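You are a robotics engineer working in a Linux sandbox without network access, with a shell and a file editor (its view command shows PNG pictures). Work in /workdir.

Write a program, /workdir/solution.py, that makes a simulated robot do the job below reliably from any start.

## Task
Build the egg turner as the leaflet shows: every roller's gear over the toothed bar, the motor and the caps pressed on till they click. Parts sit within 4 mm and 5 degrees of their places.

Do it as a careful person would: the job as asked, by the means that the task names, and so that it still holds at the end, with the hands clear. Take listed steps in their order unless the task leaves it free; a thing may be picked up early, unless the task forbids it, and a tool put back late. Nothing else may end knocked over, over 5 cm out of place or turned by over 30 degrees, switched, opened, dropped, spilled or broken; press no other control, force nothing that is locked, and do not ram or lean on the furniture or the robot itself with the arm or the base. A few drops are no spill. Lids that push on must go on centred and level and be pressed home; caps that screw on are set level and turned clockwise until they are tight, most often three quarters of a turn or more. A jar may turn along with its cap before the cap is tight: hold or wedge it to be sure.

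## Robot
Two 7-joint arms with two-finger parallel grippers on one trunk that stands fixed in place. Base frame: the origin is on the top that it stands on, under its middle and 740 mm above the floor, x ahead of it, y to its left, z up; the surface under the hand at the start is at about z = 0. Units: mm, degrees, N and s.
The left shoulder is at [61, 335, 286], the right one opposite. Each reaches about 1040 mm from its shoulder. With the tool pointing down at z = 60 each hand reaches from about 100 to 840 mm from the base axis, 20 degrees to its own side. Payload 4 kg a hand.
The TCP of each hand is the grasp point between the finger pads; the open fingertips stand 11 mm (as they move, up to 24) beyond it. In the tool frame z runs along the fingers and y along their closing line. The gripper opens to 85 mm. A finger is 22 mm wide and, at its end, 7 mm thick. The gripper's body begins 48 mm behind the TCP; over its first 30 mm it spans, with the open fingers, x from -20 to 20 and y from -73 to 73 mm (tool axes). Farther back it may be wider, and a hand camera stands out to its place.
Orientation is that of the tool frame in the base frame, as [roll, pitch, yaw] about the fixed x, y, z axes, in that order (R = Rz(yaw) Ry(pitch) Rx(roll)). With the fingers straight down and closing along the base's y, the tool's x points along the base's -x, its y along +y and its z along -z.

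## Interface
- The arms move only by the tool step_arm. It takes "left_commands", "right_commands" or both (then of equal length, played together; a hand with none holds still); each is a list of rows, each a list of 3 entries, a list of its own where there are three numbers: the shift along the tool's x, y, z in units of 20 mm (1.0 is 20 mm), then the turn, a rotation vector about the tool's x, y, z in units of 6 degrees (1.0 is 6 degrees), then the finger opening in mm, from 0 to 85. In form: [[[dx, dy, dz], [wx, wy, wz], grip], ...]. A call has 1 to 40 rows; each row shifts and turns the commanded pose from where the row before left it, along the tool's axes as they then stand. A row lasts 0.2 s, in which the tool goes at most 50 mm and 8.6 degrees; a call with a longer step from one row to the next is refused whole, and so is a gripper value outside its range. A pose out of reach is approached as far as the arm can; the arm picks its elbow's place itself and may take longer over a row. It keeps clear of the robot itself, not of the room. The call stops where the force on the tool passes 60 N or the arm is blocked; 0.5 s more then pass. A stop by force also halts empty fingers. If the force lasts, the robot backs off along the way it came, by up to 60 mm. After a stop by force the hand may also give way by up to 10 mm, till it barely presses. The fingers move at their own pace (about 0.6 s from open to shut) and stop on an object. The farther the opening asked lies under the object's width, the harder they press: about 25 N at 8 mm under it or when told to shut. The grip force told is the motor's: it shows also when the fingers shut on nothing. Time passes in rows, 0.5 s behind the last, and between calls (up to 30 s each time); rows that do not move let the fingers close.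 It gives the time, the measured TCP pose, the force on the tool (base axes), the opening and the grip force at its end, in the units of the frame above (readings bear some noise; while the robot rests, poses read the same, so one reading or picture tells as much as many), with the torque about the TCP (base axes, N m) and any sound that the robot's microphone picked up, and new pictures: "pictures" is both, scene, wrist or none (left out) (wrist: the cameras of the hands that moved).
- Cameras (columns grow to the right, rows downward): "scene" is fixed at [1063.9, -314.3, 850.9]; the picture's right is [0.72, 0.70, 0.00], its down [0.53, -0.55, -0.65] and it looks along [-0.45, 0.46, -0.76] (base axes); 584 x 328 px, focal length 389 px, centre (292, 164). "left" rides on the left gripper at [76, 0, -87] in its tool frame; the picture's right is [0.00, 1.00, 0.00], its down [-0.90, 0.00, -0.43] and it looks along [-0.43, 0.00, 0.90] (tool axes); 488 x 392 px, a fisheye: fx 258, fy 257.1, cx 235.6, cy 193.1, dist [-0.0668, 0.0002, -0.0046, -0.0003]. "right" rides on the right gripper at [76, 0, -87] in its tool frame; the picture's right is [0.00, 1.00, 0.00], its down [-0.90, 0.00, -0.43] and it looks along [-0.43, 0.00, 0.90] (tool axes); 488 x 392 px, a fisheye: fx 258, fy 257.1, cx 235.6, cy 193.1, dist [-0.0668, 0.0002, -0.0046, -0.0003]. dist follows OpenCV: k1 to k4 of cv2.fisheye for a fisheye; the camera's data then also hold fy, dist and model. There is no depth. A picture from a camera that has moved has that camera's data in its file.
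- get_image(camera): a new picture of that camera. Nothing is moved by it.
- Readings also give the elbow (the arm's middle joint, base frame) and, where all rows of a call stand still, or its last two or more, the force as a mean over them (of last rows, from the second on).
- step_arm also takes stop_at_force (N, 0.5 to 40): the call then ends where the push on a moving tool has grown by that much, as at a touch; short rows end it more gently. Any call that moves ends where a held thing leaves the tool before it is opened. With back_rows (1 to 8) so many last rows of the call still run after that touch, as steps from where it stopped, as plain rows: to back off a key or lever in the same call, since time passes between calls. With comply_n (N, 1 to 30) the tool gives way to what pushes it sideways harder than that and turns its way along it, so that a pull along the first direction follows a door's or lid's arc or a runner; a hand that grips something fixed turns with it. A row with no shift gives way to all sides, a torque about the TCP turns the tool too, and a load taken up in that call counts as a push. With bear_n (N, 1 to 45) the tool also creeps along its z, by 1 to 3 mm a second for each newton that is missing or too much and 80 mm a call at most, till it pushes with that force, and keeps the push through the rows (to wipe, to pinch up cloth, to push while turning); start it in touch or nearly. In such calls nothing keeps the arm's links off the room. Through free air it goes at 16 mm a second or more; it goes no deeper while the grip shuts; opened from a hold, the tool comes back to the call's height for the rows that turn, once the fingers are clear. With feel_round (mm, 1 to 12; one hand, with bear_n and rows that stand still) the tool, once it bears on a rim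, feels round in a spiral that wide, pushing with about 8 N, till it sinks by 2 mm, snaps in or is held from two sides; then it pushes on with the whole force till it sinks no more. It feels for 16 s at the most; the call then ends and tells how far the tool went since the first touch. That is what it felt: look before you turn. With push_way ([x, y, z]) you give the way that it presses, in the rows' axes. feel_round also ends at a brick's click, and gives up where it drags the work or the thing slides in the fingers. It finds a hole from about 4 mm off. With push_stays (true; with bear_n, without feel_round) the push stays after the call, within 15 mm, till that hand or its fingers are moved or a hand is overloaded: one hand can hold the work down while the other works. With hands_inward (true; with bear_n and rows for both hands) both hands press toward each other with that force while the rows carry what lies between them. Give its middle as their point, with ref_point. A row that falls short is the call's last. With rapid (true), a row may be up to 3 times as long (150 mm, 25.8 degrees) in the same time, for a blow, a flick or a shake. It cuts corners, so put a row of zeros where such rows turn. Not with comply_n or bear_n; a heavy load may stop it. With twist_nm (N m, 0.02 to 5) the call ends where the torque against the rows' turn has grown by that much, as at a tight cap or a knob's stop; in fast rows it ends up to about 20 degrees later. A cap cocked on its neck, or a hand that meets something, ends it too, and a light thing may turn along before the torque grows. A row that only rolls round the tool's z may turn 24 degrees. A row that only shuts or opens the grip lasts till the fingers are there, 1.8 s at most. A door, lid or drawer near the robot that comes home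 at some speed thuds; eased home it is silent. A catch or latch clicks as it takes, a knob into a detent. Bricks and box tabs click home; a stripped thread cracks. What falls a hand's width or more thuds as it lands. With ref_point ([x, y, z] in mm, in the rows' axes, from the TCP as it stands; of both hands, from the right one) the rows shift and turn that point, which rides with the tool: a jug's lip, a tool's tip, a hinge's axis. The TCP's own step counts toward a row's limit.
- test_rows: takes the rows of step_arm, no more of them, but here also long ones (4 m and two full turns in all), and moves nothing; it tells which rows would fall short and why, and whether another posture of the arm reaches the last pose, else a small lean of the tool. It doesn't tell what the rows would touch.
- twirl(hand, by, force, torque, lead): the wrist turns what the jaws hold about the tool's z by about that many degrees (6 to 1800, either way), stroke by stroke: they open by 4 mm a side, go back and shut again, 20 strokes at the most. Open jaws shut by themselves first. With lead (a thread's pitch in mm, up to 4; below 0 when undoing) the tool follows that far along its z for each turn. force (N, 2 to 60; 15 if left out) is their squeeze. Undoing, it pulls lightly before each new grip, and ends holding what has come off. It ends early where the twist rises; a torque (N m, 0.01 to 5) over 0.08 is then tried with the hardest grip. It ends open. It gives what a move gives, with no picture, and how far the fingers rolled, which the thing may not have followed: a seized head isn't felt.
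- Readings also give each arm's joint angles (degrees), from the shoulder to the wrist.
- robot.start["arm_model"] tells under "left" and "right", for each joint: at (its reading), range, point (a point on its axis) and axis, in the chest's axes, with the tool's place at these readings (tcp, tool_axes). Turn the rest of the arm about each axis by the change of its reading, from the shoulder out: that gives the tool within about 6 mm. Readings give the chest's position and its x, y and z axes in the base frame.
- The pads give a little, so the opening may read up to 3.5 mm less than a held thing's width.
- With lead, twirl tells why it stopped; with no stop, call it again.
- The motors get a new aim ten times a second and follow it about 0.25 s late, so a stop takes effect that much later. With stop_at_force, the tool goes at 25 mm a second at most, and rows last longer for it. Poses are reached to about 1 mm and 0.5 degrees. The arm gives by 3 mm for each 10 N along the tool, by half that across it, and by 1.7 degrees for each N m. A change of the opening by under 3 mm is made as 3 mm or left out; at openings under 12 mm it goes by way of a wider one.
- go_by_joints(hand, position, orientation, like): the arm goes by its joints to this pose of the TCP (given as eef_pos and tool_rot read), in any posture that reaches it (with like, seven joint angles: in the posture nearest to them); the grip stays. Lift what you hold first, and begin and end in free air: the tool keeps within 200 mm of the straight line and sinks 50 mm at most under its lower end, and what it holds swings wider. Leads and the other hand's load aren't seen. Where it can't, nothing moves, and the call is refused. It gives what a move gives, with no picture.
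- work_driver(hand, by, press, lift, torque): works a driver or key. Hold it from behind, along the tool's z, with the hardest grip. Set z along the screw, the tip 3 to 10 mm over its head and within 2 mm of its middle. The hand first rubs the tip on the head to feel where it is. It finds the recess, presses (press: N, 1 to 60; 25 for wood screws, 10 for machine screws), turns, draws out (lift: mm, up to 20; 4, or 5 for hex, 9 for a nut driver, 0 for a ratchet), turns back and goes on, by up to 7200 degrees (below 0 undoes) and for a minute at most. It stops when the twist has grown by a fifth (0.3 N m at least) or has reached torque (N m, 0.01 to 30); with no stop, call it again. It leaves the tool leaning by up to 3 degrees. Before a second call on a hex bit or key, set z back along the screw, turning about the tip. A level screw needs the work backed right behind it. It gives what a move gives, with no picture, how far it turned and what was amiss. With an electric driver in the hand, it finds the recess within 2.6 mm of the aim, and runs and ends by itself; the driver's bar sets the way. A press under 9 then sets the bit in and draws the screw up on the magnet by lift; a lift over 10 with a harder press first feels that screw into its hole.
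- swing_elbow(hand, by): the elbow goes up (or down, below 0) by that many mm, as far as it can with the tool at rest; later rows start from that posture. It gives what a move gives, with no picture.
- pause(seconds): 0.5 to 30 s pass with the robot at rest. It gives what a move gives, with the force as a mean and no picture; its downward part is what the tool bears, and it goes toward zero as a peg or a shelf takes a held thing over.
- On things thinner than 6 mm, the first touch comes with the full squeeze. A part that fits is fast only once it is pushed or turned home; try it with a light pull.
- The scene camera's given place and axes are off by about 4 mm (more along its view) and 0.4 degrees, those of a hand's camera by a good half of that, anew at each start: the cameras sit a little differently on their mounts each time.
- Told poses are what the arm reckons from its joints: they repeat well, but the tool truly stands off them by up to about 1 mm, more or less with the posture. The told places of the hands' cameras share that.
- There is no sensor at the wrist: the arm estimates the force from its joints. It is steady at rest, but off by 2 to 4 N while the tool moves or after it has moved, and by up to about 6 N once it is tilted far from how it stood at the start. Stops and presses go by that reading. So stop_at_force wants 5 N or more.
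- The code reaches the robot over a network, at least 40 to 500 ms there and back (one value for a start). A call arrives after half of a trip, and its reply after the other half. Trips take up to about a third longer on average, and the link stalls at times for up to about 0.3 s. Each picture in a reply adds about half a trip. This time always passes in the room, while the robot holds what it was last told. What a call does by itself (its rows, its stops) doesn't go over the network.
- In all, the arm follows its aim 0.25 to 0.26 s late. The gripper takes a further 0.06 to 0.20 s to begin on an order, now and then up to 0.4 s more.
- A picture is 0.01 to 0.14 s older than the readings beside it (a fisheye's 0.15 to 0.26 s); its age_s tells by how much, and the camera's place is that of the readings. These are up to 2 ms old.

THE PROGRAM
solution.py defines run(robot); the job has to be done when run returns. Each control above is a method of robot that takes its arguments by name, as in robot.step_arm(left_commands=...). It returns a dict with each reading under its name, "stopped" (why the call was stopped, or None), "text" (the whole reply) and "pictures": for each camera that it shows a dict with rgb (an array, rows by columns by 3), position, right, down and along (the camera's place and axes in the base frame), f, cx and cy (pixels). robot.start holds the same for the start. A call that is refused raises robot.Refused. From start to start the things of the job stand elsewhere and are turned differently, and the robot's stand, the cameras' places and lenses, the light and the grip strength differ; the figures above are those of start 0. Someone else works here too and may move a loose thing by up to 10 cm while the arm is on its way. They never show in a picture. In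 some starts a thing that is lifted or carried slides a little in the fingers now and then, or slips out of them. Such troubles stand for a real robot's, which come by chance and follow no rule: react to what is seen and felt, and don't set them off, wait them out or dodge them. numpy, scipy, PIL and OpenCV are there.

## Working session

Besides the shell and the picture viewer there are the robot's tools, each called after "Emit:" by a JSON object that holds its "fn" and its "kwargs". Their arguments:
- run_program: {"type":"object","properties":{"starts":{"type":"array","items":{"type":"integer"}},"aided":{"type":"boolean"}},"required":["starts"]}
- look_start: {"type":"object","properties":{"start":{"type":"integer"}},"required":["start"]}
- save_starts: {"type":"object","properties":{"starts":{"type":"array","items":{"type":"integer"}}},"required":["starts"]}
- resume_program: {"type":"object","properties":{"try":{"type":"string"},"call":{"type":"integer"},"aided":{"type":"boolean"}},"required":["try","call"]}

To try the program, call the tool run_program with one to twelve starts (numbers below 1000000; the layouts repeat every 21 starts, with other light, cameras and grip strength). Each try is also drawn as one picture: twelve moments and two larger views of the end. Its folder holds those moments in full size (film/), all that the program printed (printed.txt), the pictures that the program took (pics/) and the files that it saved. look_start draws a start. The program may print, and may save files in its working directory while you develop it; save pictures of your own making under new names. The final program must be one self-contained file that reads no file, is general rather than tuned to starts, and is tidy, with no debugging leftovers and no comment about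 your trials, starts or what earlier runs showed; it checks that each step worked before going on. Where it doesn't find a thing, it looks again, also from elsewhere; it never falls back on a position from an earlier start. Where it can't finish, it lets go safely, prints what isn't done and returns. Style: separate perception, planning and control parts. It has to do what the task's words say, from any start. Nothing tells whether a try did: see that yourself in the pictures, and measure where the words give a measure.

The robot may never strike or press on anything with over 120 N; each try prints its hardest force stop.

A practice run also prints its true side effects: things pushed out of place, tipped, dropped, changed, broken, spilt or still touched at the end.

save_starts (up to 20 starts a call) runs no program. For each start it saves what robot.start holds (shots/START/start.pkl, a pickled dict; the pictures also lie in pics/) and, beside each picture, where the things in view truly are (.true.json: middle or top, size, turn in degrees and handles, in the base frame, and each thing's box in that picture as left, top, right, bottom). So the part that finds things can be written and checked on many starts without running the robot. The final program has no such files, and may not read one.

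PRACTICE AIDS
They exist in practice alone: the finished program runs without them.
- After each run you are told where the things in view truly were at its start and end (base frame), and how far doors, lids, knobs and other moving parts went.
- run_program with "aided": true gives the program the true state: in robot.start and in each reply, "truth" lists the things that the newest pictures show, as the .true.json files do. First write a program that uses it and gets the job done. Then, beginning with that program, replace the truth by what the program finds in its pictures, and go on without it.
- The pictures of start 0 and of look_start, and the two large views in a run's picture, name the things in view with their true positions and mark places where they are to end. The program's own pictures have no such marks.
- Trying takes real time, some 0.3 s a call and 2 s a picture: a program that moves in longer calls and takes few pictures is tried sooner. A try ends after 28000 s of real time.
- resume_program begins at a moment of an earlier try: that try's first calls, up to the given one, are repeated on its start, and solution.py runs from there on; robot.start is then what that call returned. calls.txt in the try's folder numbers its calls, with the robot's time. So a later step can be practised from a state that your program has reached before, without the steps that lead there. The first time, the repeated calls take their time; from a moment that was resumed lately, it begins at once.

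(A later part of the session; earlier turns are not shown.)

```bash
cd /workdir; ls; wc -l src/*.py dev/*.py; cat mk.sh; cat src/00_head.py src/10_shapes.py
```

```text
dev
mk.sh
pics
runs
shots
solution.py
src
start0
v
    80 src/00_head.py
   192 src/10_shapes.py
   209 src/20_see.py
   153 src/25_find.py
   204 src/28_world.py
   303 src/30_plan.py
   114 src/40_control.py
   248 src/50_job.py
    49 dev/arm1.py
    24 dev/base.py
    48 dev/c2.py
    11 dev/e1.py
    20 dev/e2.py
    36 dev/e3.py
    16 dev/e4.py
   116 dev/fitlib.py
    67 dev/geo.py
    40 dev/hook.py
    38 dev/lib0.py
    22 dev/m2.py
    12 dev/m3.py
    32 dev/m_frame.py
    39 dev/m_parts.py
    18 dev/t.py
  2091 total
#!/bin/bash
cd /workdir
if [ "$1" = final ]; then cat src/*.py > solution.py; else cat src/*.py dev/hook.py $2 > solution.py; fi
python -m pyflakes solution.py 2>/dev/null | head; python -c "import ast;ast.parse(open('/workdir/solution.py').read())"
"""Build the egg turner of the leaflet with two arms and their hand cameras.

Parts of the program: the kit's shapes, perception (finding and fitting those shapes in
pictures), planning (grasps, free places, routes), control (the arms) and the job itself.
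Lengths are in mm and angles in degrees. A pose is a 4 x 4 matrix in the base frame.
"""
import dataclasses
import functools
import itertools

import cv2
import numpy as np
from scipy.ndimage import map_coordinates
from scipy.spatial import ConvexHull
from scipy.spatial.transform import Rotation


# ======================================================================================
# Poses
# ======================================================================================

def pose_of(axes, place):
    pose = np.eye(4)
    pose[:3, :3], pose[:3, 3] = axes, place
    return pose


def shift(x=0.0, y=0.0, z=0.0):
    return pose_of(np.eye(3), (x, y, z))


def turn(axis, angle):
    return pose_of(Rotation.from_euler(axis, angle, degrees=True).as_matrix(), (0, 0, 0))


def flat(x, y, z, yaw=0.0):
    return shift(x, y, z) @ turn("z", yaw)


def nudge(six):
    """The pose made of a shift and a rotation vector."""
    return pose_of(Rotation.from_rotvec(np.radians(six[3:6])).as_matrix(), six[:3])


def six_of(pose):
    return np.r_[pose[:3, 3], np.degrees(Rotation.from_matrix(pose[:3, :3]).as_rotvec())]


def inverse(pose):
    return pose_of(pose[:3, :3].T, -pose[:3, :3].T @ pose[:3, 3])


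def apply(pose, points):
    return np.asarray(points, float) @ pose[:3, :3].T + pose[:3, 3]


def yaw_of(pose):
    """The heading of a pose's x axis, read off its y axis so that a lean doesn't matter."""
    upright = 1.0 if pose[2, 2] > 0 else -1.0
    return float(np.degrees(np.arctan2(-upright * pose[0, 1], upright * pose[1, 1])))


def tilt_of(pose):
    return float(np.degrees(np.arccos(np.clip(pose[2, 2], -1, 1))))


def wrap(angle, period=360.0):
    return (angle + period / 2) % period - period / 2


def apart(a, b):
    """The level distance between two poses."""
    return float(np.hypot(*(a[:2, 3] - b[:2, 3])))


def hand_pose(place, yaw, lean=0.0):
    """Fingers down, the camera's side toward yaw; a lean swings the fingers toward that side."""
    return flat(*place, yaw) @ turn("x", 180) @ turn("y", lean)


# ======================================================================================
# Shapes
# ======================================================================================

def box(xs, ys, zs):
    return np.array(list(itertools.product(xs, ys, zs)), float)


def lathe(profile, at=(0, 0, 0), axis=2, sides=20):
    """The corners of a round solid, from (radius, height) pairs along one axis."""
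    angles = (np.arange(sides) + 0.5) * 2 * np.pi / sides
    grow = 2 / (1 + np.cos(np.pi / sides))
    corners = [(grow * r * np.cos(a), grow * r * np.sin(a), h) for r, h in profile for a in angles]
    return np.roll(corners, (axis + 1) % 3, axis=1) + np.asarray(at, float)


def merlons(ends, gaps, gap, across, top, chamfer):
    """The pieces of a wall along x that stand between chamfered gaps."""
    pieces = []
    for start, end in zip([ends[0]] + [g + gap / 2 for g in gaps],
                          [g - gap / 2 for g in gaps] + [ends[1]]):
        narrow = (start + chamfer * (start != ends[0]), end - chamfer * (end != ends[1]))
        pieces.append(np.vstack([box((start, end), across, (1, top - 3)), box(narrow, across, [top])]))
    return pieces


class Shape:
    """A union of convex solids. The coloured ones give the outline that is sought in pictures."""

    def __init__(self, coloured, others=(), spacing=2.5):
        self.solids = list(coloured) + list(others)
        self.coloured = len(coloured)
        self.corners = np.vstack(self.solids)
        self.low, self.high = self.corners.min(0), self.corners.max(0)
        hulls = [ConvexHull(solid) for solid in self.solids]
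        faces = [np.unique(np.round(hull.equations, 5), axis=0) for hull in hulls]
        self.planes = np.vstack(faces)
        self.firsts = np.cumsum([0] + [len(f) for f in faces[:-1]])
        samples = [s for hull in hulls[:self.coloured] for s in self._edge_samples(hull, spacing)]
        self.points, self.tangents, self.normals = (np.array(c) for c in zip(*samples))
        self.skin = self.points[self.distance(self.points) > -0.1]

    @staticmethod
    def _edge_samples(hull, spacing):
        normals = hull.equations[:, :3]
        for face, (corners, neighbours) in enumerate(zip(hull.simplices, hull.neighbors)):
            for k, other in enumerate(neighbours):
                if other > face and normals[face] @ normals[other] < 0.9999:
                    a, b = hull.points[np.delete(corners, k)]
                    length = np.linalg.norm(b - a)
                    count = max(1, int(length / spacing))
                    for share in (np.arange(count) + 0.5) / count:
                        yield a + (b - a) * share, (b - a) / length, (normals[face], normals[other])

    def distance(self, points):
        """About how far each point lies outside the shape; below zero inside it."""
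        heights = points @ self.planes[:, :3].T + self.planes[:, 3]
        return np.maximum.reduceat(heights, self.firsts, axis=1).min(1)

    def cast(self, pose, eye, rays, coloured_only=False):
        """How far along each ray the shape is met when it stands at pose; inf for a miss."""
        eye, rays = apply(inverse(pose), eye), rays @ pose[:3, :3] + 1e-9
        near, far = np.sort([(self.low - eye) / rays, (self.high - eye) / rays], axis=0)
        close = np.nonzero((near.max(1) < far.min(1)) & (far.min(1) > 0))[0]
        depth = np.full(len(rays), np.inf)
        for batch in np.array_split(close, 1 + len(close) // 4000) if len(close) else ():
            slope = rays[batch] @ self.planes[:, :3].T + 1e-12
            reach = -(self.planes[:, :3] @ eye + self.planes[:, 3]) / slope
            enter = np.maximum.reduceat(np.where(slope < 0, reach, -np.inf), self.firsts, axis=1)
            leave = np.minimum.reduceat(np.where(slope > 0, reach, np.inf), self.firsts, axis=1)
            hits = np.where((enter < leave) & (enter > 0), enter, np.inf)
            depth[batch] = hits[:, :self.coloured if coloured_only else None].min(1)
        return depth


# The frame's x runs toward the motor's platform and its y toward the rear wall.
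FLOOR, WALL_TOP, PIN_TOP = 3.0, 33.0, 51.0
NOTCHES = (-90, -54, -18, 18, 54, 90)
SLOTS = (-30, 20)
PINS = tuple(itertools.product((-117, 117), (-82, 82)))
MOTOR_X, BAR_Y, BAR_PIN_X, MOTOR_TOP = 155.0, 68.0, 129.7, 30.0
SCREWS = ((13.5, 17.5, MOTOR_TOP), (-13.5, -17.5, MOTOR_TOP))
BOARD_THICKNESS = 9.2


def pin(x, y, foot, top, radius=3.0):
    return lathe([(radius, foot), (radius, top - 2), (radius - 1.2, top)], (x, y, 0), sides=12)


def frame_shape():
    solids = [box((-130, 190), (-90, 90), (0, FLOOR)), box((-130, -122), (44, 74), (0, 18)),
              box((-120, 184.5), (58.5, 61.5), (1, 7)), box((130, 184.5), (74, 77), (1, 7)),
              pin(MOTOR_X, 0, 1, 10, 5)]
    for side in (-1, 1):
        long_wall, end_wall = (74 * side, 90 * side), (122 * side, 130 * side)
        solids += [box((-130, 130), long_wall, (0, 20.3)), box(end_wall, (-54, 44), (0, 43)),
                   box((141.5, 168.5), (27 * side, 29 * side), (1, 7))]
        solids += merlons((-130, 130), NOTCHES, 6.6, long_wall, WALL_TOP, 3)
        solids += [piece[:, (1, 0, 2)] for piece in merlons((-54, 44), SLOTS, 5, end_wall, 53, 2)]
    return Shape(solids + [pin(x, y, 20, PIN_TOP) for x, y in PINS])


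def wooden_rests():
    """The racks on the board that carries the kit; the board's top is at z = 0."""
    rests = [box((-157, 157), (y - 5, y + 5), (-1, 18)) for y in (-394, -234)]
    for side in (-1, 1):
        rests += [box((76 * side, 84 * side), (177, 330), (-1, 10)),
                  box((76 * side, 84 * side), (336, 416), (-1, 12)),
                  box((110 + 18 * side, 110 + 26 * side), (106, 136), (-1, 8))]
    return rests


def motor_layers():
    """The motor's body, its brass shaft and the two dark screws in its top."""
    bevel = 1.7
    body = np.vstack([box((-19, 19), (bevel - 23, 23 - bevel), (0, MOTOR_TOP - bevel)),
                      box((bevel - 19, 19 - bevel), (-23, 23), (0, MOTOR_TOP - bevel)),
                      box((bevel - 19, 19 - bevel), (bevel - 23, 23 - bevel), [MOTOR_TOP])])
    shaft = pin(0, 0, MOTOR_TOP, 43.5)
    screws = [lathe([(2.2, 0), (2.2, 0.2)], at, sides=12) for at in SCREWS]
    return ((Shape([body], [shaft], spacing=2.5), "any"), (Shape([shaft], spacing=1), "yellow"),
            (Shape(screws, [shaft]), "dark"))


def fingertip(opening):
    """How far the fingertips stand beyond the TCP: they swing on links as they close."""
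    link = 57.15
    return 11 + np.sqrt(link ** 2 - (opening / 2 - 5) ** 2) - np.sqrt(link ** 2 - 37.6 ** 2)


@functools.lru_cache(maxsize=None)
def gripper_shape(opening):
    """The hand in its tool frame, at an opening in whole millimetres."""
    tip, inner = fingertip(opening), opening / 2
    solids = [box((-20, 20), (-45, 45), (-80, -51)), lathe([(46, -230), (46, -85), (36, -70)], sides=12)]
    for side in (-1, 1):
        solids += [box((-11, 11), (side * inner, side * (inner + 7.5)), (tip - 37, tip)),
                   box((-8, 8), (side * inner, side * (inner + 13.5)), (tip - 44, tip - 5)),
                   np.vstack([box((-14, 14), (side * inner, side * (inner + 15)), [tip - 37]),
                              box((-14, 14), [side * (inner + 32)], [tip - 45]),
                              box((-20, 20), (side * 5, side * 70), (-84, -68))])]
    return Shape(solids + [box((50, 100), (-22, 22), (-130, -98))], spacing=5)


@dataclasses.dataclass(frozen=True, eq=False)
class Kind:
    """What is known of one sort of thing."""
    name: str
    layers: tuple               # (shape, colour) pairs; the first shape is the whole thing
    height: float = 0.0         # of its origin over the board, where the kit offers it
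    hues: tuple = None
    contrast: float = 15.0      # the least step in its colour that counts as an edge
    reversible: bool = False    # whether half a turn about the upright leaves it the same

    @property
    def shape(self):
        return self.layers[0][0]

    @property
    def colour(self):
        return self.layers[0][1]


TABLE_SHAPE = Shape([box((0, 1200), (-1000, 1000), (-50, 0))], spacing=500)
RESTS = Shape(wooden_rests(), spacing=10)
BOARD = Kind("board", ((Shape([box((-160, 160), (-430, 430), (-BOARD_THICKNESS, 0))], spacing=8), "dark"),),
             reversible=True)
FRAME = Kind("frame", ((frame_shape(), "white"),))
BAR = Kind("toothed bar",
           ((Shape([box((-138.5, 138.5), (-5.5, 5.5), (0, 7)), box((114.5, 138.5), (-5.5, 5.5), (1, 30))],
                   [pin(BAR_PIN_X, 0, 10, 43)]), "red"),), height=10, hues=(-20, 14))
ROLLER = Kind("roller",
              ((Shape([lathe([(11, -72.5), (11, 62)], axis=0)],
                      [lathe([(12.3, 62), (12.3, 72.5)], axis=0),
                       lathe([(2.25, -88), (2.25, 88)], axis=0, sides=8)]), "yellow"),), height=17, hues=(38, 68))
KEEPER = Kind("keeper strip", ((Shape([box((-130, 130), (-8, 8), (-4, 4))], spacing=2), "blue"),),
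              height=14, hues=(195, 245), contrast=10, reversible=True)
DRIVE_ARM = Kind("drive arm", ((Shape([box((-43, 43), (-9, 9), (-4, 4))], spacing=1.5), "orange"),),
                 height=12.5, hues=(13, 36), reversible=True)
DIVIDER = Kind("lane divider",
               ((Shape([box((-130, 130), (-2, 2), (-6.5, 14.5)), box((-120.5, 120.5), (-2, 2), (-14.5, 0))],
                       spacing=2), "green"),), height=14.5, hues=(105, 175), contrast=8, reversible=True)
CAP = Kind("cap", ((Shape([lathe([(7.6, -7.5), (8.5, 4), (8.5, 6.5), (7.5, 7.5)], sides=32)], spacing=1.5),
                    "soot"),), height=7.5, contrast=6, reversible=True)
MOTOR = Kind("motor", motor_layers(), contrast=10, reversible=True)
OPEN_PADS = Kind("finger pads",
                 ((Shape([box((-11.1, 8.4), (42.8 * side, 51.1 * side), (-25, 11)) for side in (-1, 1)],
                         [box(xs, (inner * side, 70 * side), zs) for side in (-1, 1)
                          for xs, inner, zs in (((-14, 14), 42, (-50, -16)), ((-8, 12), 46, (-30, 4)))],
                         spacing=1), "any"),), contrast=40)
```

```bash
cd /workdir; cat src/20_see.py src/25_find.py
```

```text
# ======================================================================================
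# Perception: pictures, and fitting a shape's outline to them
# ======================================================================================

def tint(name, rgb, even=False):
    """A picture that is bright where the named colour is; even takes the shading out of it."""
    red, green, blue = np.moveaxis(rgb, -1, 0)
    if name == "white":
        return np.minimum(np.minimum(red, green), blue)
    if name == "dark":
        return -(red + green + blue) / 3
    if name == "soot":
        return -rgb.max(-1) - np.maximum(red - blue, 0)
    if name == "any":
        return rgb
    value = {"yellow": (red + green) / 2 - blue, "red": red - green, "orange": red - blue,
             "blue": blue - red, "green": green - red}[name]
    return value * 200 / (rgb.max(-1) + 40) if even else value


class View:
    """One picture of a hand's fisheye camera, with the pose that the hand had."""

    def __init__(self, picture, hand, mount, opening):
        self.rgb = np.asarray(picture["rgb"], np.float32)[..., :3]
        self.focal = np.array([picture["f"], picture.get("fy", picture["f"])])
        self.centre = np.array([picture["cx"], picture["cy"]])
        self.dist = np.asarray(picture.get("dist", np.zeros(4)), float)
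        self.hand, self.mount = hand, mount
        self.gripper = gripper_shape(int(np.clip(round(opening), 0, 85)))
        self._tints = {}

    @property
    def camera(self):
        return self.hand @ self.mount

    @property
    def eye(self):
        return self.camera[:3, 3]

    def tint(self, name, even=False):
        if (name, even) not in self._tints:
            self._tints[name, even] = np.atleast_3d(tint(name, self.rgb, even))
        return self._tints[name, even]

    def _stretch(self, angle):
        return np.polyval(np.r_[self.dist[::-1], 1.0], angle * angle)

    def project(self, points, camera=None):
        local = apply(inverse(self.camera if camera is None else camera), points)
        radius = np.linalg.norm(local[..., :2], axis=-1) + 1e-9
        angle = np.minimum(np.arctan2(radius, local[..., 2]), 1.45)
        return self.centre + self.focal * local[..., :2] * (angle * self._stretch(angle) / radius)[..., None]

    def rays(self, pixels):
        offset = (np.asarray(pixels, float) - self.centre) / self.focal
        radius = np.linalg.norm(offset, axis=-1) + 1e-9
        angle = radius
        for _ in range(8):
            angle = np.minimum(radius / self._stretch(angle), 1.45)
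        local = np.concatenate([offset * (np.sin(angle) / radius)[..., None], np.cos(angle)[..., None]], -1)
        return local @ self.camera[:3, :3].T

    def inside(self, pixels, margin=4):
        size = np.array(self.rgb.shape[1::-1])
        return ((pixels >= margin) & (pixels < size - margin)).all(-1) & (
            np.linalg.norm(pixels - self.centre, axis=-1) < 0.9 * self.focal[0])

    def nearest(self, rays, scene):
        """How far each ray gets before the hand or a thing of the scene stops it (None: nothing does)."""
        if scene is None:
            return np.full(len(rays), np.inf)
        depth = self.gripper.cast(self.hand, self.eye, rays)
        for shape, pose in scene:
            depth = np.minimum(depth, shape.cast(pose, self.eye, rays))
        return depth

    def shows(self, points, scene=(), slack=1.0):
        sight = points - self.eye
        distance = np.linalg.norm(sight, axis=-1)
        seen = self.inside(self.project(points))
        seen[seen] = self.nearest((sight / distance[:, None])[seen], scene) > distance[seen] - slack
        return seen

    def sample(self, image, pixels):
        places = [pixels[..., 1], pixels[..., 0]]
        return np.stack([map_coordinates(image[..., c], places, order=1, mode="nearest")
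                         for c in range(image.shape[2])], -1)


def outline(view, shape, pose, scene, clearing=2.5):
    """The points of a shape's outline that the view shows freely, with their outward pixel normals."""
    facing = np.einsum("nkj,nj->nk", shape.normals, apply(inverse(pose), view.eye) - shape.points) > 0
    rim = np.nonzero(facing[:, 0] != facing[:, 1])[0]
    points = apply(pose, shape.points[rim])
    pixels = view.project(points)
    along, outward = (view.project(points + 0.1 * d @ pose[:3, :3].T) - pixels
                      for d in (shape.tangents[rim], shape.normals[rim].sum(1)))
    length = np.linalg.norm(along, axis=1)
    normals = along[:, ::-1] * (1, -1) / (length[:, None] + 1e-12)
    normals *= np.sign((normals * outward).sum(1))[:, None]
    keep = view.inside(pixels) & (length > 0.015)
    rim, points, pixels, normals = rim[keep], points[keep], pixels[keep], normals[keep]
    distance = np.linalg.norm(points - view.eye, axis=1)
    keep = np.ones(len(rim), bool)
    for offset in (0.3, clearing, -0.3, -clearing):
        rays = view.rays(pixels[keep] + offset * normals[keep])
        own, other = shape.cast(pose, view.eye, rays, coloured_only=offset > 0), view.nearest(rays, scene)
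        if offset > 0:
            keep[keep] = (other > distance[keep] - 2) & (own >= other)
        else:
            keep[keep] = (other > np.minimum(own, distance[keep]) - 2) & (own > distance[keep] - 2 + 10 * offset)
    return shape.points[rim[keep]], pixels[keep], normals[keep]


def find_edges(view, image, pixels, normals, reach):
    """Along each normal: how far off the strongest edge lies, and how strong it is."""
    steps = np.arange(-reach - 1, reach + 1.01, 0.25)
    line = pixels[:, None] + normals[:, None] * steps[:, None]
    across = normals[:, None, ::-1] * (1, -1)
    profile = np.mean([view.sample(image, line + k * across) for k in (-1, 0, 1)], axis=0)
    fall = profile[:, :-6] - profile[:, 6:]
    fall = fall[..., 0] if image.shape[2] == 1 else np.linalg.norm(fall, axis=2)
    best, rows = fall[:, 1:-1].argmax(1) + 1, np.arange(len(pixels))
    before, peak, after = (fall[rows, best + k] for k in (-1, 0, 1))
    offset = steps[3:-3][best] + 0.25 * np.clip((after - before) / (4 * peak - 2 * (before + after) + 1e-9), -1, 1)
    return offset, np.where((peak >= before) & (peak >= after), peak, 0.0)


def edge_marks(view, kind, pose, scene, reach):
    """Outline points with the picture's edges next to them, and how many points were expected."""
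    marks, expected = [], 0
    for shape, colour in kind.layers:
        points, pixels, normals = outline(view, shape, pose, scene)
        offset, strength = find_edges(view, view.tint(colour, even=reach > 2), pixels, normals, reach)
        found = strength > kind.contrast
        marks.append((points[found], (pixels + normals * offset[:, None])[found], normals[found]))
        expected += len(points)
    return tuple(np.concatenate(column) for column in zip(*marks)), expected


def edge_misses(view, marks, pose, mount):
    points, edges, normals = marks
    return ((edges - view.project(apply(pose, points), view.hand @ mount)) * normals).sum(1)


def adjust(misses, state, slack, reach):
    """One robust least-squares step: the new state and its uncertainty."""
    miss = misses(state)
    slope = np.column_stack([(miss - misses(state + step)) / 0.01 for step in 0.01 * np.eye(len(state))])
    change = np.zeros(len(state))
    for scale in np.geomspace(reach, max(0.4, reach / 5), 6):
        weight = 1 / (1 + ((miss - slope @ change) / scale) ** 2)
        normal = slope.T @ (slope * weight[:, None]) + np.diag(slack ** -2.0)
        change = np.linalg.solve(normal, slope.T @ (weight * miss) - state / slack ** 2)
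    return state + change, np.sqrt(np.diag(np.linalg.inv(normal)))


@dataclasses.dataclass
class Fit:
    pose: np.ndarray
    support: float = 0.0        # the share of the expected outline that the pictures bear out
    seen: int = 0               # how many outline points were expected in the pictures
    spread: np.ndarray = None   # the uncertainty of the shift and turn, in the shape's axes


def fit_outline(views, kind, guess, slack, scene=(), reaches=(8, 5, 3, 2, 1.5)):
    """Move a shape till its outline lies on the edges in the views.

    slack tells how far the guess may be off: three shifts and three turns in the shape's axes.
    The state's last entry is the blur's share: how much wider than its shape a thing looks.
    """
    slack, state = np.r_[slack, 0.3], np.zeros(7)
    result = Fit(guess, spread=slack[:6])
    for reach in reaches:
        marks, counts = zip(*(edge_marks(view, kind, result.pose, scene, reach) for view in views))
        if sum(len(points) for points, _, _ in marks) < 8:
            return Fit(result.pose, 0.0, sum(counts), slack[:6])

        def misses(x):
            pose = guess @ nudge(x)
            return np.concatenate([edge_misses(v, m, pose, v.mount) for v, m in zip(views, marks)]) - x[6]

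        state, spread = adjust(misses, state, slack, reach)
        support = (np.abs(misses(state)) < 0.8).sum() / sum(counts)
        result = Fit(guess @ nudge(state), float(support), sum(counts), spread[:6])
    return result


def fit_mount(views, frame):
    """Fit the camera's seat on its hand, and the frame's pose, to the frame and the open pads."""
    slack = np.array([20, 20, 5, 0.05, 0.05, 10, 0.3, 3, 3, 5, 0.5, 0.5, 0.5, 0.3])
    told, state = views[0].mount, np.zeros(len(slack))
    for reach in (10, 6, 4, 3, 2, 1.5):
        frame_marks = [edge_marks(view, FRAME, frame @ nudge(state), (), reach)[0] for view in views]
        pad_marks = [edge_marks(view, OPEN_PADS, view.hand, None, reach)[0] for view in views]

        def misses(x):
            pose, mount = frame @ nudge(x), told @ nudge(x[7:])
            return np.concatenate(
                [edge_misses(v, m, pose, mount) - x[6] for v, m in zip(views, frame_marks)]
                + [edge_misses(v, m, v.hand, mount) - x[13] for v, m in zip(views, pad_marks)])

        state, _ = adjust(misses, state, slack, reach)
        for view in views:
            view.mount = told @ nudge(state[7:])
    return told @ nudge(state[7:]), frame @ nudge(state)


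# ======================================================================================
# Perception: finding things
# ======================================================================================

WORK_AREA = ((385, 880), (-420, 700))


class TopMap:
    """The views' pixels laid on a level plane: rows run along x and columns along y."""

    def __init__(self, views, z, cell, area=WORK_AREA, hidden=()):
        self.cell, self.z, self.origin = cell, z, np.array([area[0][0], area[1][0]], float)
        x, y = np.meshgrid(*(np.arange(low, high, cell) for low, high in area), indexing="ij")
        points = np.stack([x, y, np.full(x.shape, z)], -1).reshape(-1, 3)
        rgb, best = np.zeros((len(points), 3), np.float32), np.zeros(len(points))
        self.eyes = np.zeros((len(points), 3))
        for view in views:
            sight = points - view.eye
            sharpness = -sight[:, 2] / (sight * sight).sum(1)
            take = np.nonzero(sharpness > best)[0]
            take = take[view.shows(points[take], hidden, slack=-1000)]
            rgb[take] = view.sample(view.rgb, view.project(points[take]))
            best[take], self.eyes[take] = sharpness[take], view.eye
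        self.rgb, self.seen = rgb.reshape(*x.shape, 3), (best > 0).reshape(x.shape)
        self.eyes = self.eyes.reshape(*x.shape, 3)

    def place(self, row, column):
        return np.r_[self.origin + self.cell * np.array([row, column]), self.z]

    def blurred(self, image, radius):
        return cv2.GaussianBlur(image.astype(np.float32), (0, 0), radius / self.cell)

    def moved(self, image, offset):
        """The image as read at an offset (mm) from each cell."""
        move = np.float32([[1, 0, -offset[1] / self.cell], [0, 1, -offset[0] / self.cell]])
        return cv2.warpAffine(image, move, image.shape[::-1], borderMode=cv2.BORDER_REPLICATE)

    def spots(self, image, radius, ring, rank=0):
        """How much a round spot is brighter than its ring, leaving out the rank brightest parts of that."""
        soft = self.blurred(image, radius / 2)
        around = [self.moved(soft, ring * heading(angle)) for angle in range(0, 360, 30)]
        return soft - np.sort(around, axis=0)[-1 - rank]

    def peaks(self, score, spacing, count):
        """The best places of a score that lie apart, with their cells."""
        score, found = np.where(self.seen, score, -np.inf), []
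        rows, columns = np.indices(score.shape)
        while len(found) < count and score.max() > 0:
            cell = np.unravel_index(score.argmax(), score.shape)
            found.append((self.place(*cell), cell))
            score[np.hypot(rows - cell[0], columns - cell[1]) < spacing / self.cell] = -np.inf
        return found


def heading(angle):
    return np.array([np.cos(np.radians(angle)), np.sin(np.radians(angle))])


def hue_within(rgb, hues):
    hue = cv2.cvtColor(np.atleast_3d(rgb).astype(np.float32), cv2.COLOR_RGB2HSV)[..., 0]
    return np.abs(wrap(hue - np.mean(hues))) < (hues[1] - hues[0]) / 2


def rectangle_scores(top, image, length, width, yaws):
    """For each cell: how well a rectangle there stands out from a band around it, and at which yaw."""
    rows, columns = image.shape
    span = int(np.hypot(rows, columns)) + 2
    layers = np.dstack([image * top.seen, top.seen]).astype(np.float32)
    best, best_yaw = np.zeros(image.shape, np.float32), np.zeros(image.shape)
    band = np.clip(width, 6, 12)

    def total(turned, grow):
        size = [2 * int(round(max(0, side / 2 + grow) / top.cell)) + 1 for side in (width, length)]
        return cv2.boxFilter(turned, -1, size, normalize=False, borderType=cv2.BORDER_CONSTANT), np.prod(size)

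    for yaw in yaws:
        matrix = cv2.getRotationMatrix2D((columns / 2, rows / 2), -yaw, 1)
        matrix[:, 2] += (span - columns) / 2, (span - rows) / 2
        turned = cv2.warpAffine(layers, matrix, (span, span))
        inside, cells = total(turned, 0)
        outside = total(turned, band + 2)[0] - total(turned, 2)[0]
        if width > 4 * band:
            core, core_cells = total(turned, -band)
            inside, cells = inside - core, cells - core_cells
        score = inside[..., 0] / (inside[..., 1] + 1) - outside[..., 0] / (outside[..., 1] + 1)
        score *= np.clip(inside[..., 1] / cells, 0, 1) ** (3 if width > 4 * band else 0.5)
        score = cv2.warpAffine(score, matrix, (columns, rows), flags=cv2.WARP_INVERSE_MAP | cv2.INTER_LINEAR)
        best_yaw[score > best], best = yaw, np.maximum(best, score)
    return best, best_yaw


def oblong_guesses(views, kind, board_z, count, area, same):
    """Poses where an oblong thing may lie, from its colour alone."""
    body = np.vstack(kind.shape.solids[:kind.shape.coloured])
    low, high = body.min(0), body.max(0)
    length, width = (high - low)[:2]
    middle = np.r_[(low + high)[:2] / 2, min(high[2] / 2, 10)]
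    top = TopMap(views, board_z + kind.height + middle[2], 4 if width > 50 else 2.5, area, same)
    image = tint(kind.colour, top.rgb, even=True)
    if kind.hues:
        image = np.maximum(image, 0) * hue_within(top.rgb, kind.hues)
    yaws = np.arange(-20, 21, 1.0) if kind is BOARD else np.arange(-90, 90, 2.0 if length > 200 else 3.0)
    score, yaw = rectangle_scores(top, image, length, max(width, 7), yaws)
    guesses = []
    for _ in range(count):
        for place, cell in top.peaks(score, 1, 1):
            centre = flat(*place, yaw[cell])
            guesses.append([centre @ turn("z", flip) @ shift(*-middle)
                            for flip in ((0,) if kind.reversible else (0, 180))])
            cells = np.stack(np.indices(score.shape), -1) * top.cell + top.origin
            local = (cells - place[:2]) @ centre[:2, :2]
            score[(np.abs(local) < (0.8 * length, width / 2 + 12)).all(-1)] = 0
    return guesses


def motor_guesses(views, board_z, count, area, scene):
    """Poses where a brass spot stands between two dark screws."""
    top = TopMap(views, board_z + MOTOR_TOP, 1.0, area, scene)
    brass = top.spots(tint("yellow", top.rgb), 3.5, 13) * (top.blurred(top.seen, 5) > 0.9)
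    brass = cv2.dilate(np.maximum(brass, 0), cv2.getStructuringElement(cv2.MORPH_ELLIPSE, (17, 17)))
    light = top.rgb.mean(-1) + 30
    screw = cv2.dilate(np.maximum(top.spots(-np.log(light), 2, 4.5, rank=4), 0), np.ones((3, 3)))
    yaws = np.arange(-90, 90, 3)
    offsets = [apply(turn("z", yaw), SCREWS[0])[:2] for yaw in yaws]
    pairs = np.array([top.blurred(np.minimum(top.moved(screw, o), top.moved(screw, -o)), 1) for o in offsets])
    return [[flat(*place, yaws[pairs[:, cell[0], cell[1]].argmax()]) @ shift(z=-MOTOR_TOP)]
            for place, cell in top.peaks(brass * (pairs.max(0) + 0.1), 25, count)]


def cap_guesses(views, board_z, count, area, scene):
    """Places of small dark things, sharply edged all round, that belong to no known thing."""
    found = []
    for view in views:
        near = [(max(low, middle - 220), min(high, middle + 220)) for (low, high), middle in zip(area, view.eye)]
        if min(high - low for low, high in near) < 30:
            continue
        top = TopMap([view], board_z + 7, 1.0, near, scene)
        clear = cv2.erode(top.seen.astype(np.float32), np.ones((7, 7)))
        light = top.blurred(np.log(np.maximum(-tint("soot", top.rgb), 0) + 40), 0.8)
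        steps = []
        for angle in np.arange(0, 360, 22.5):
            way = heading(angle)
            rise = (top.moved(light, 1.8 * way) - top.moved(light, -1.8 * way)) * clear
            steps.append(np.max([top.moved(rise, radius * way) for radius in (7.5, 9, 10.5, 12)], axis=0))
        score = np.sort(steps, axis=0)[3:8].mean(0) * clear
        found += [(place, float(score[cell])) for place, cell in top.peaks(top.blurred(score, 1), 15, count)]
    kept = []
    for place, score in sorted(found, key=lambda item: -item[1]):
        if all(np.linalg.norm(place - other) > 15 for other, _ in kept):
            kept.append((place, score))
    return kept[:count]
```

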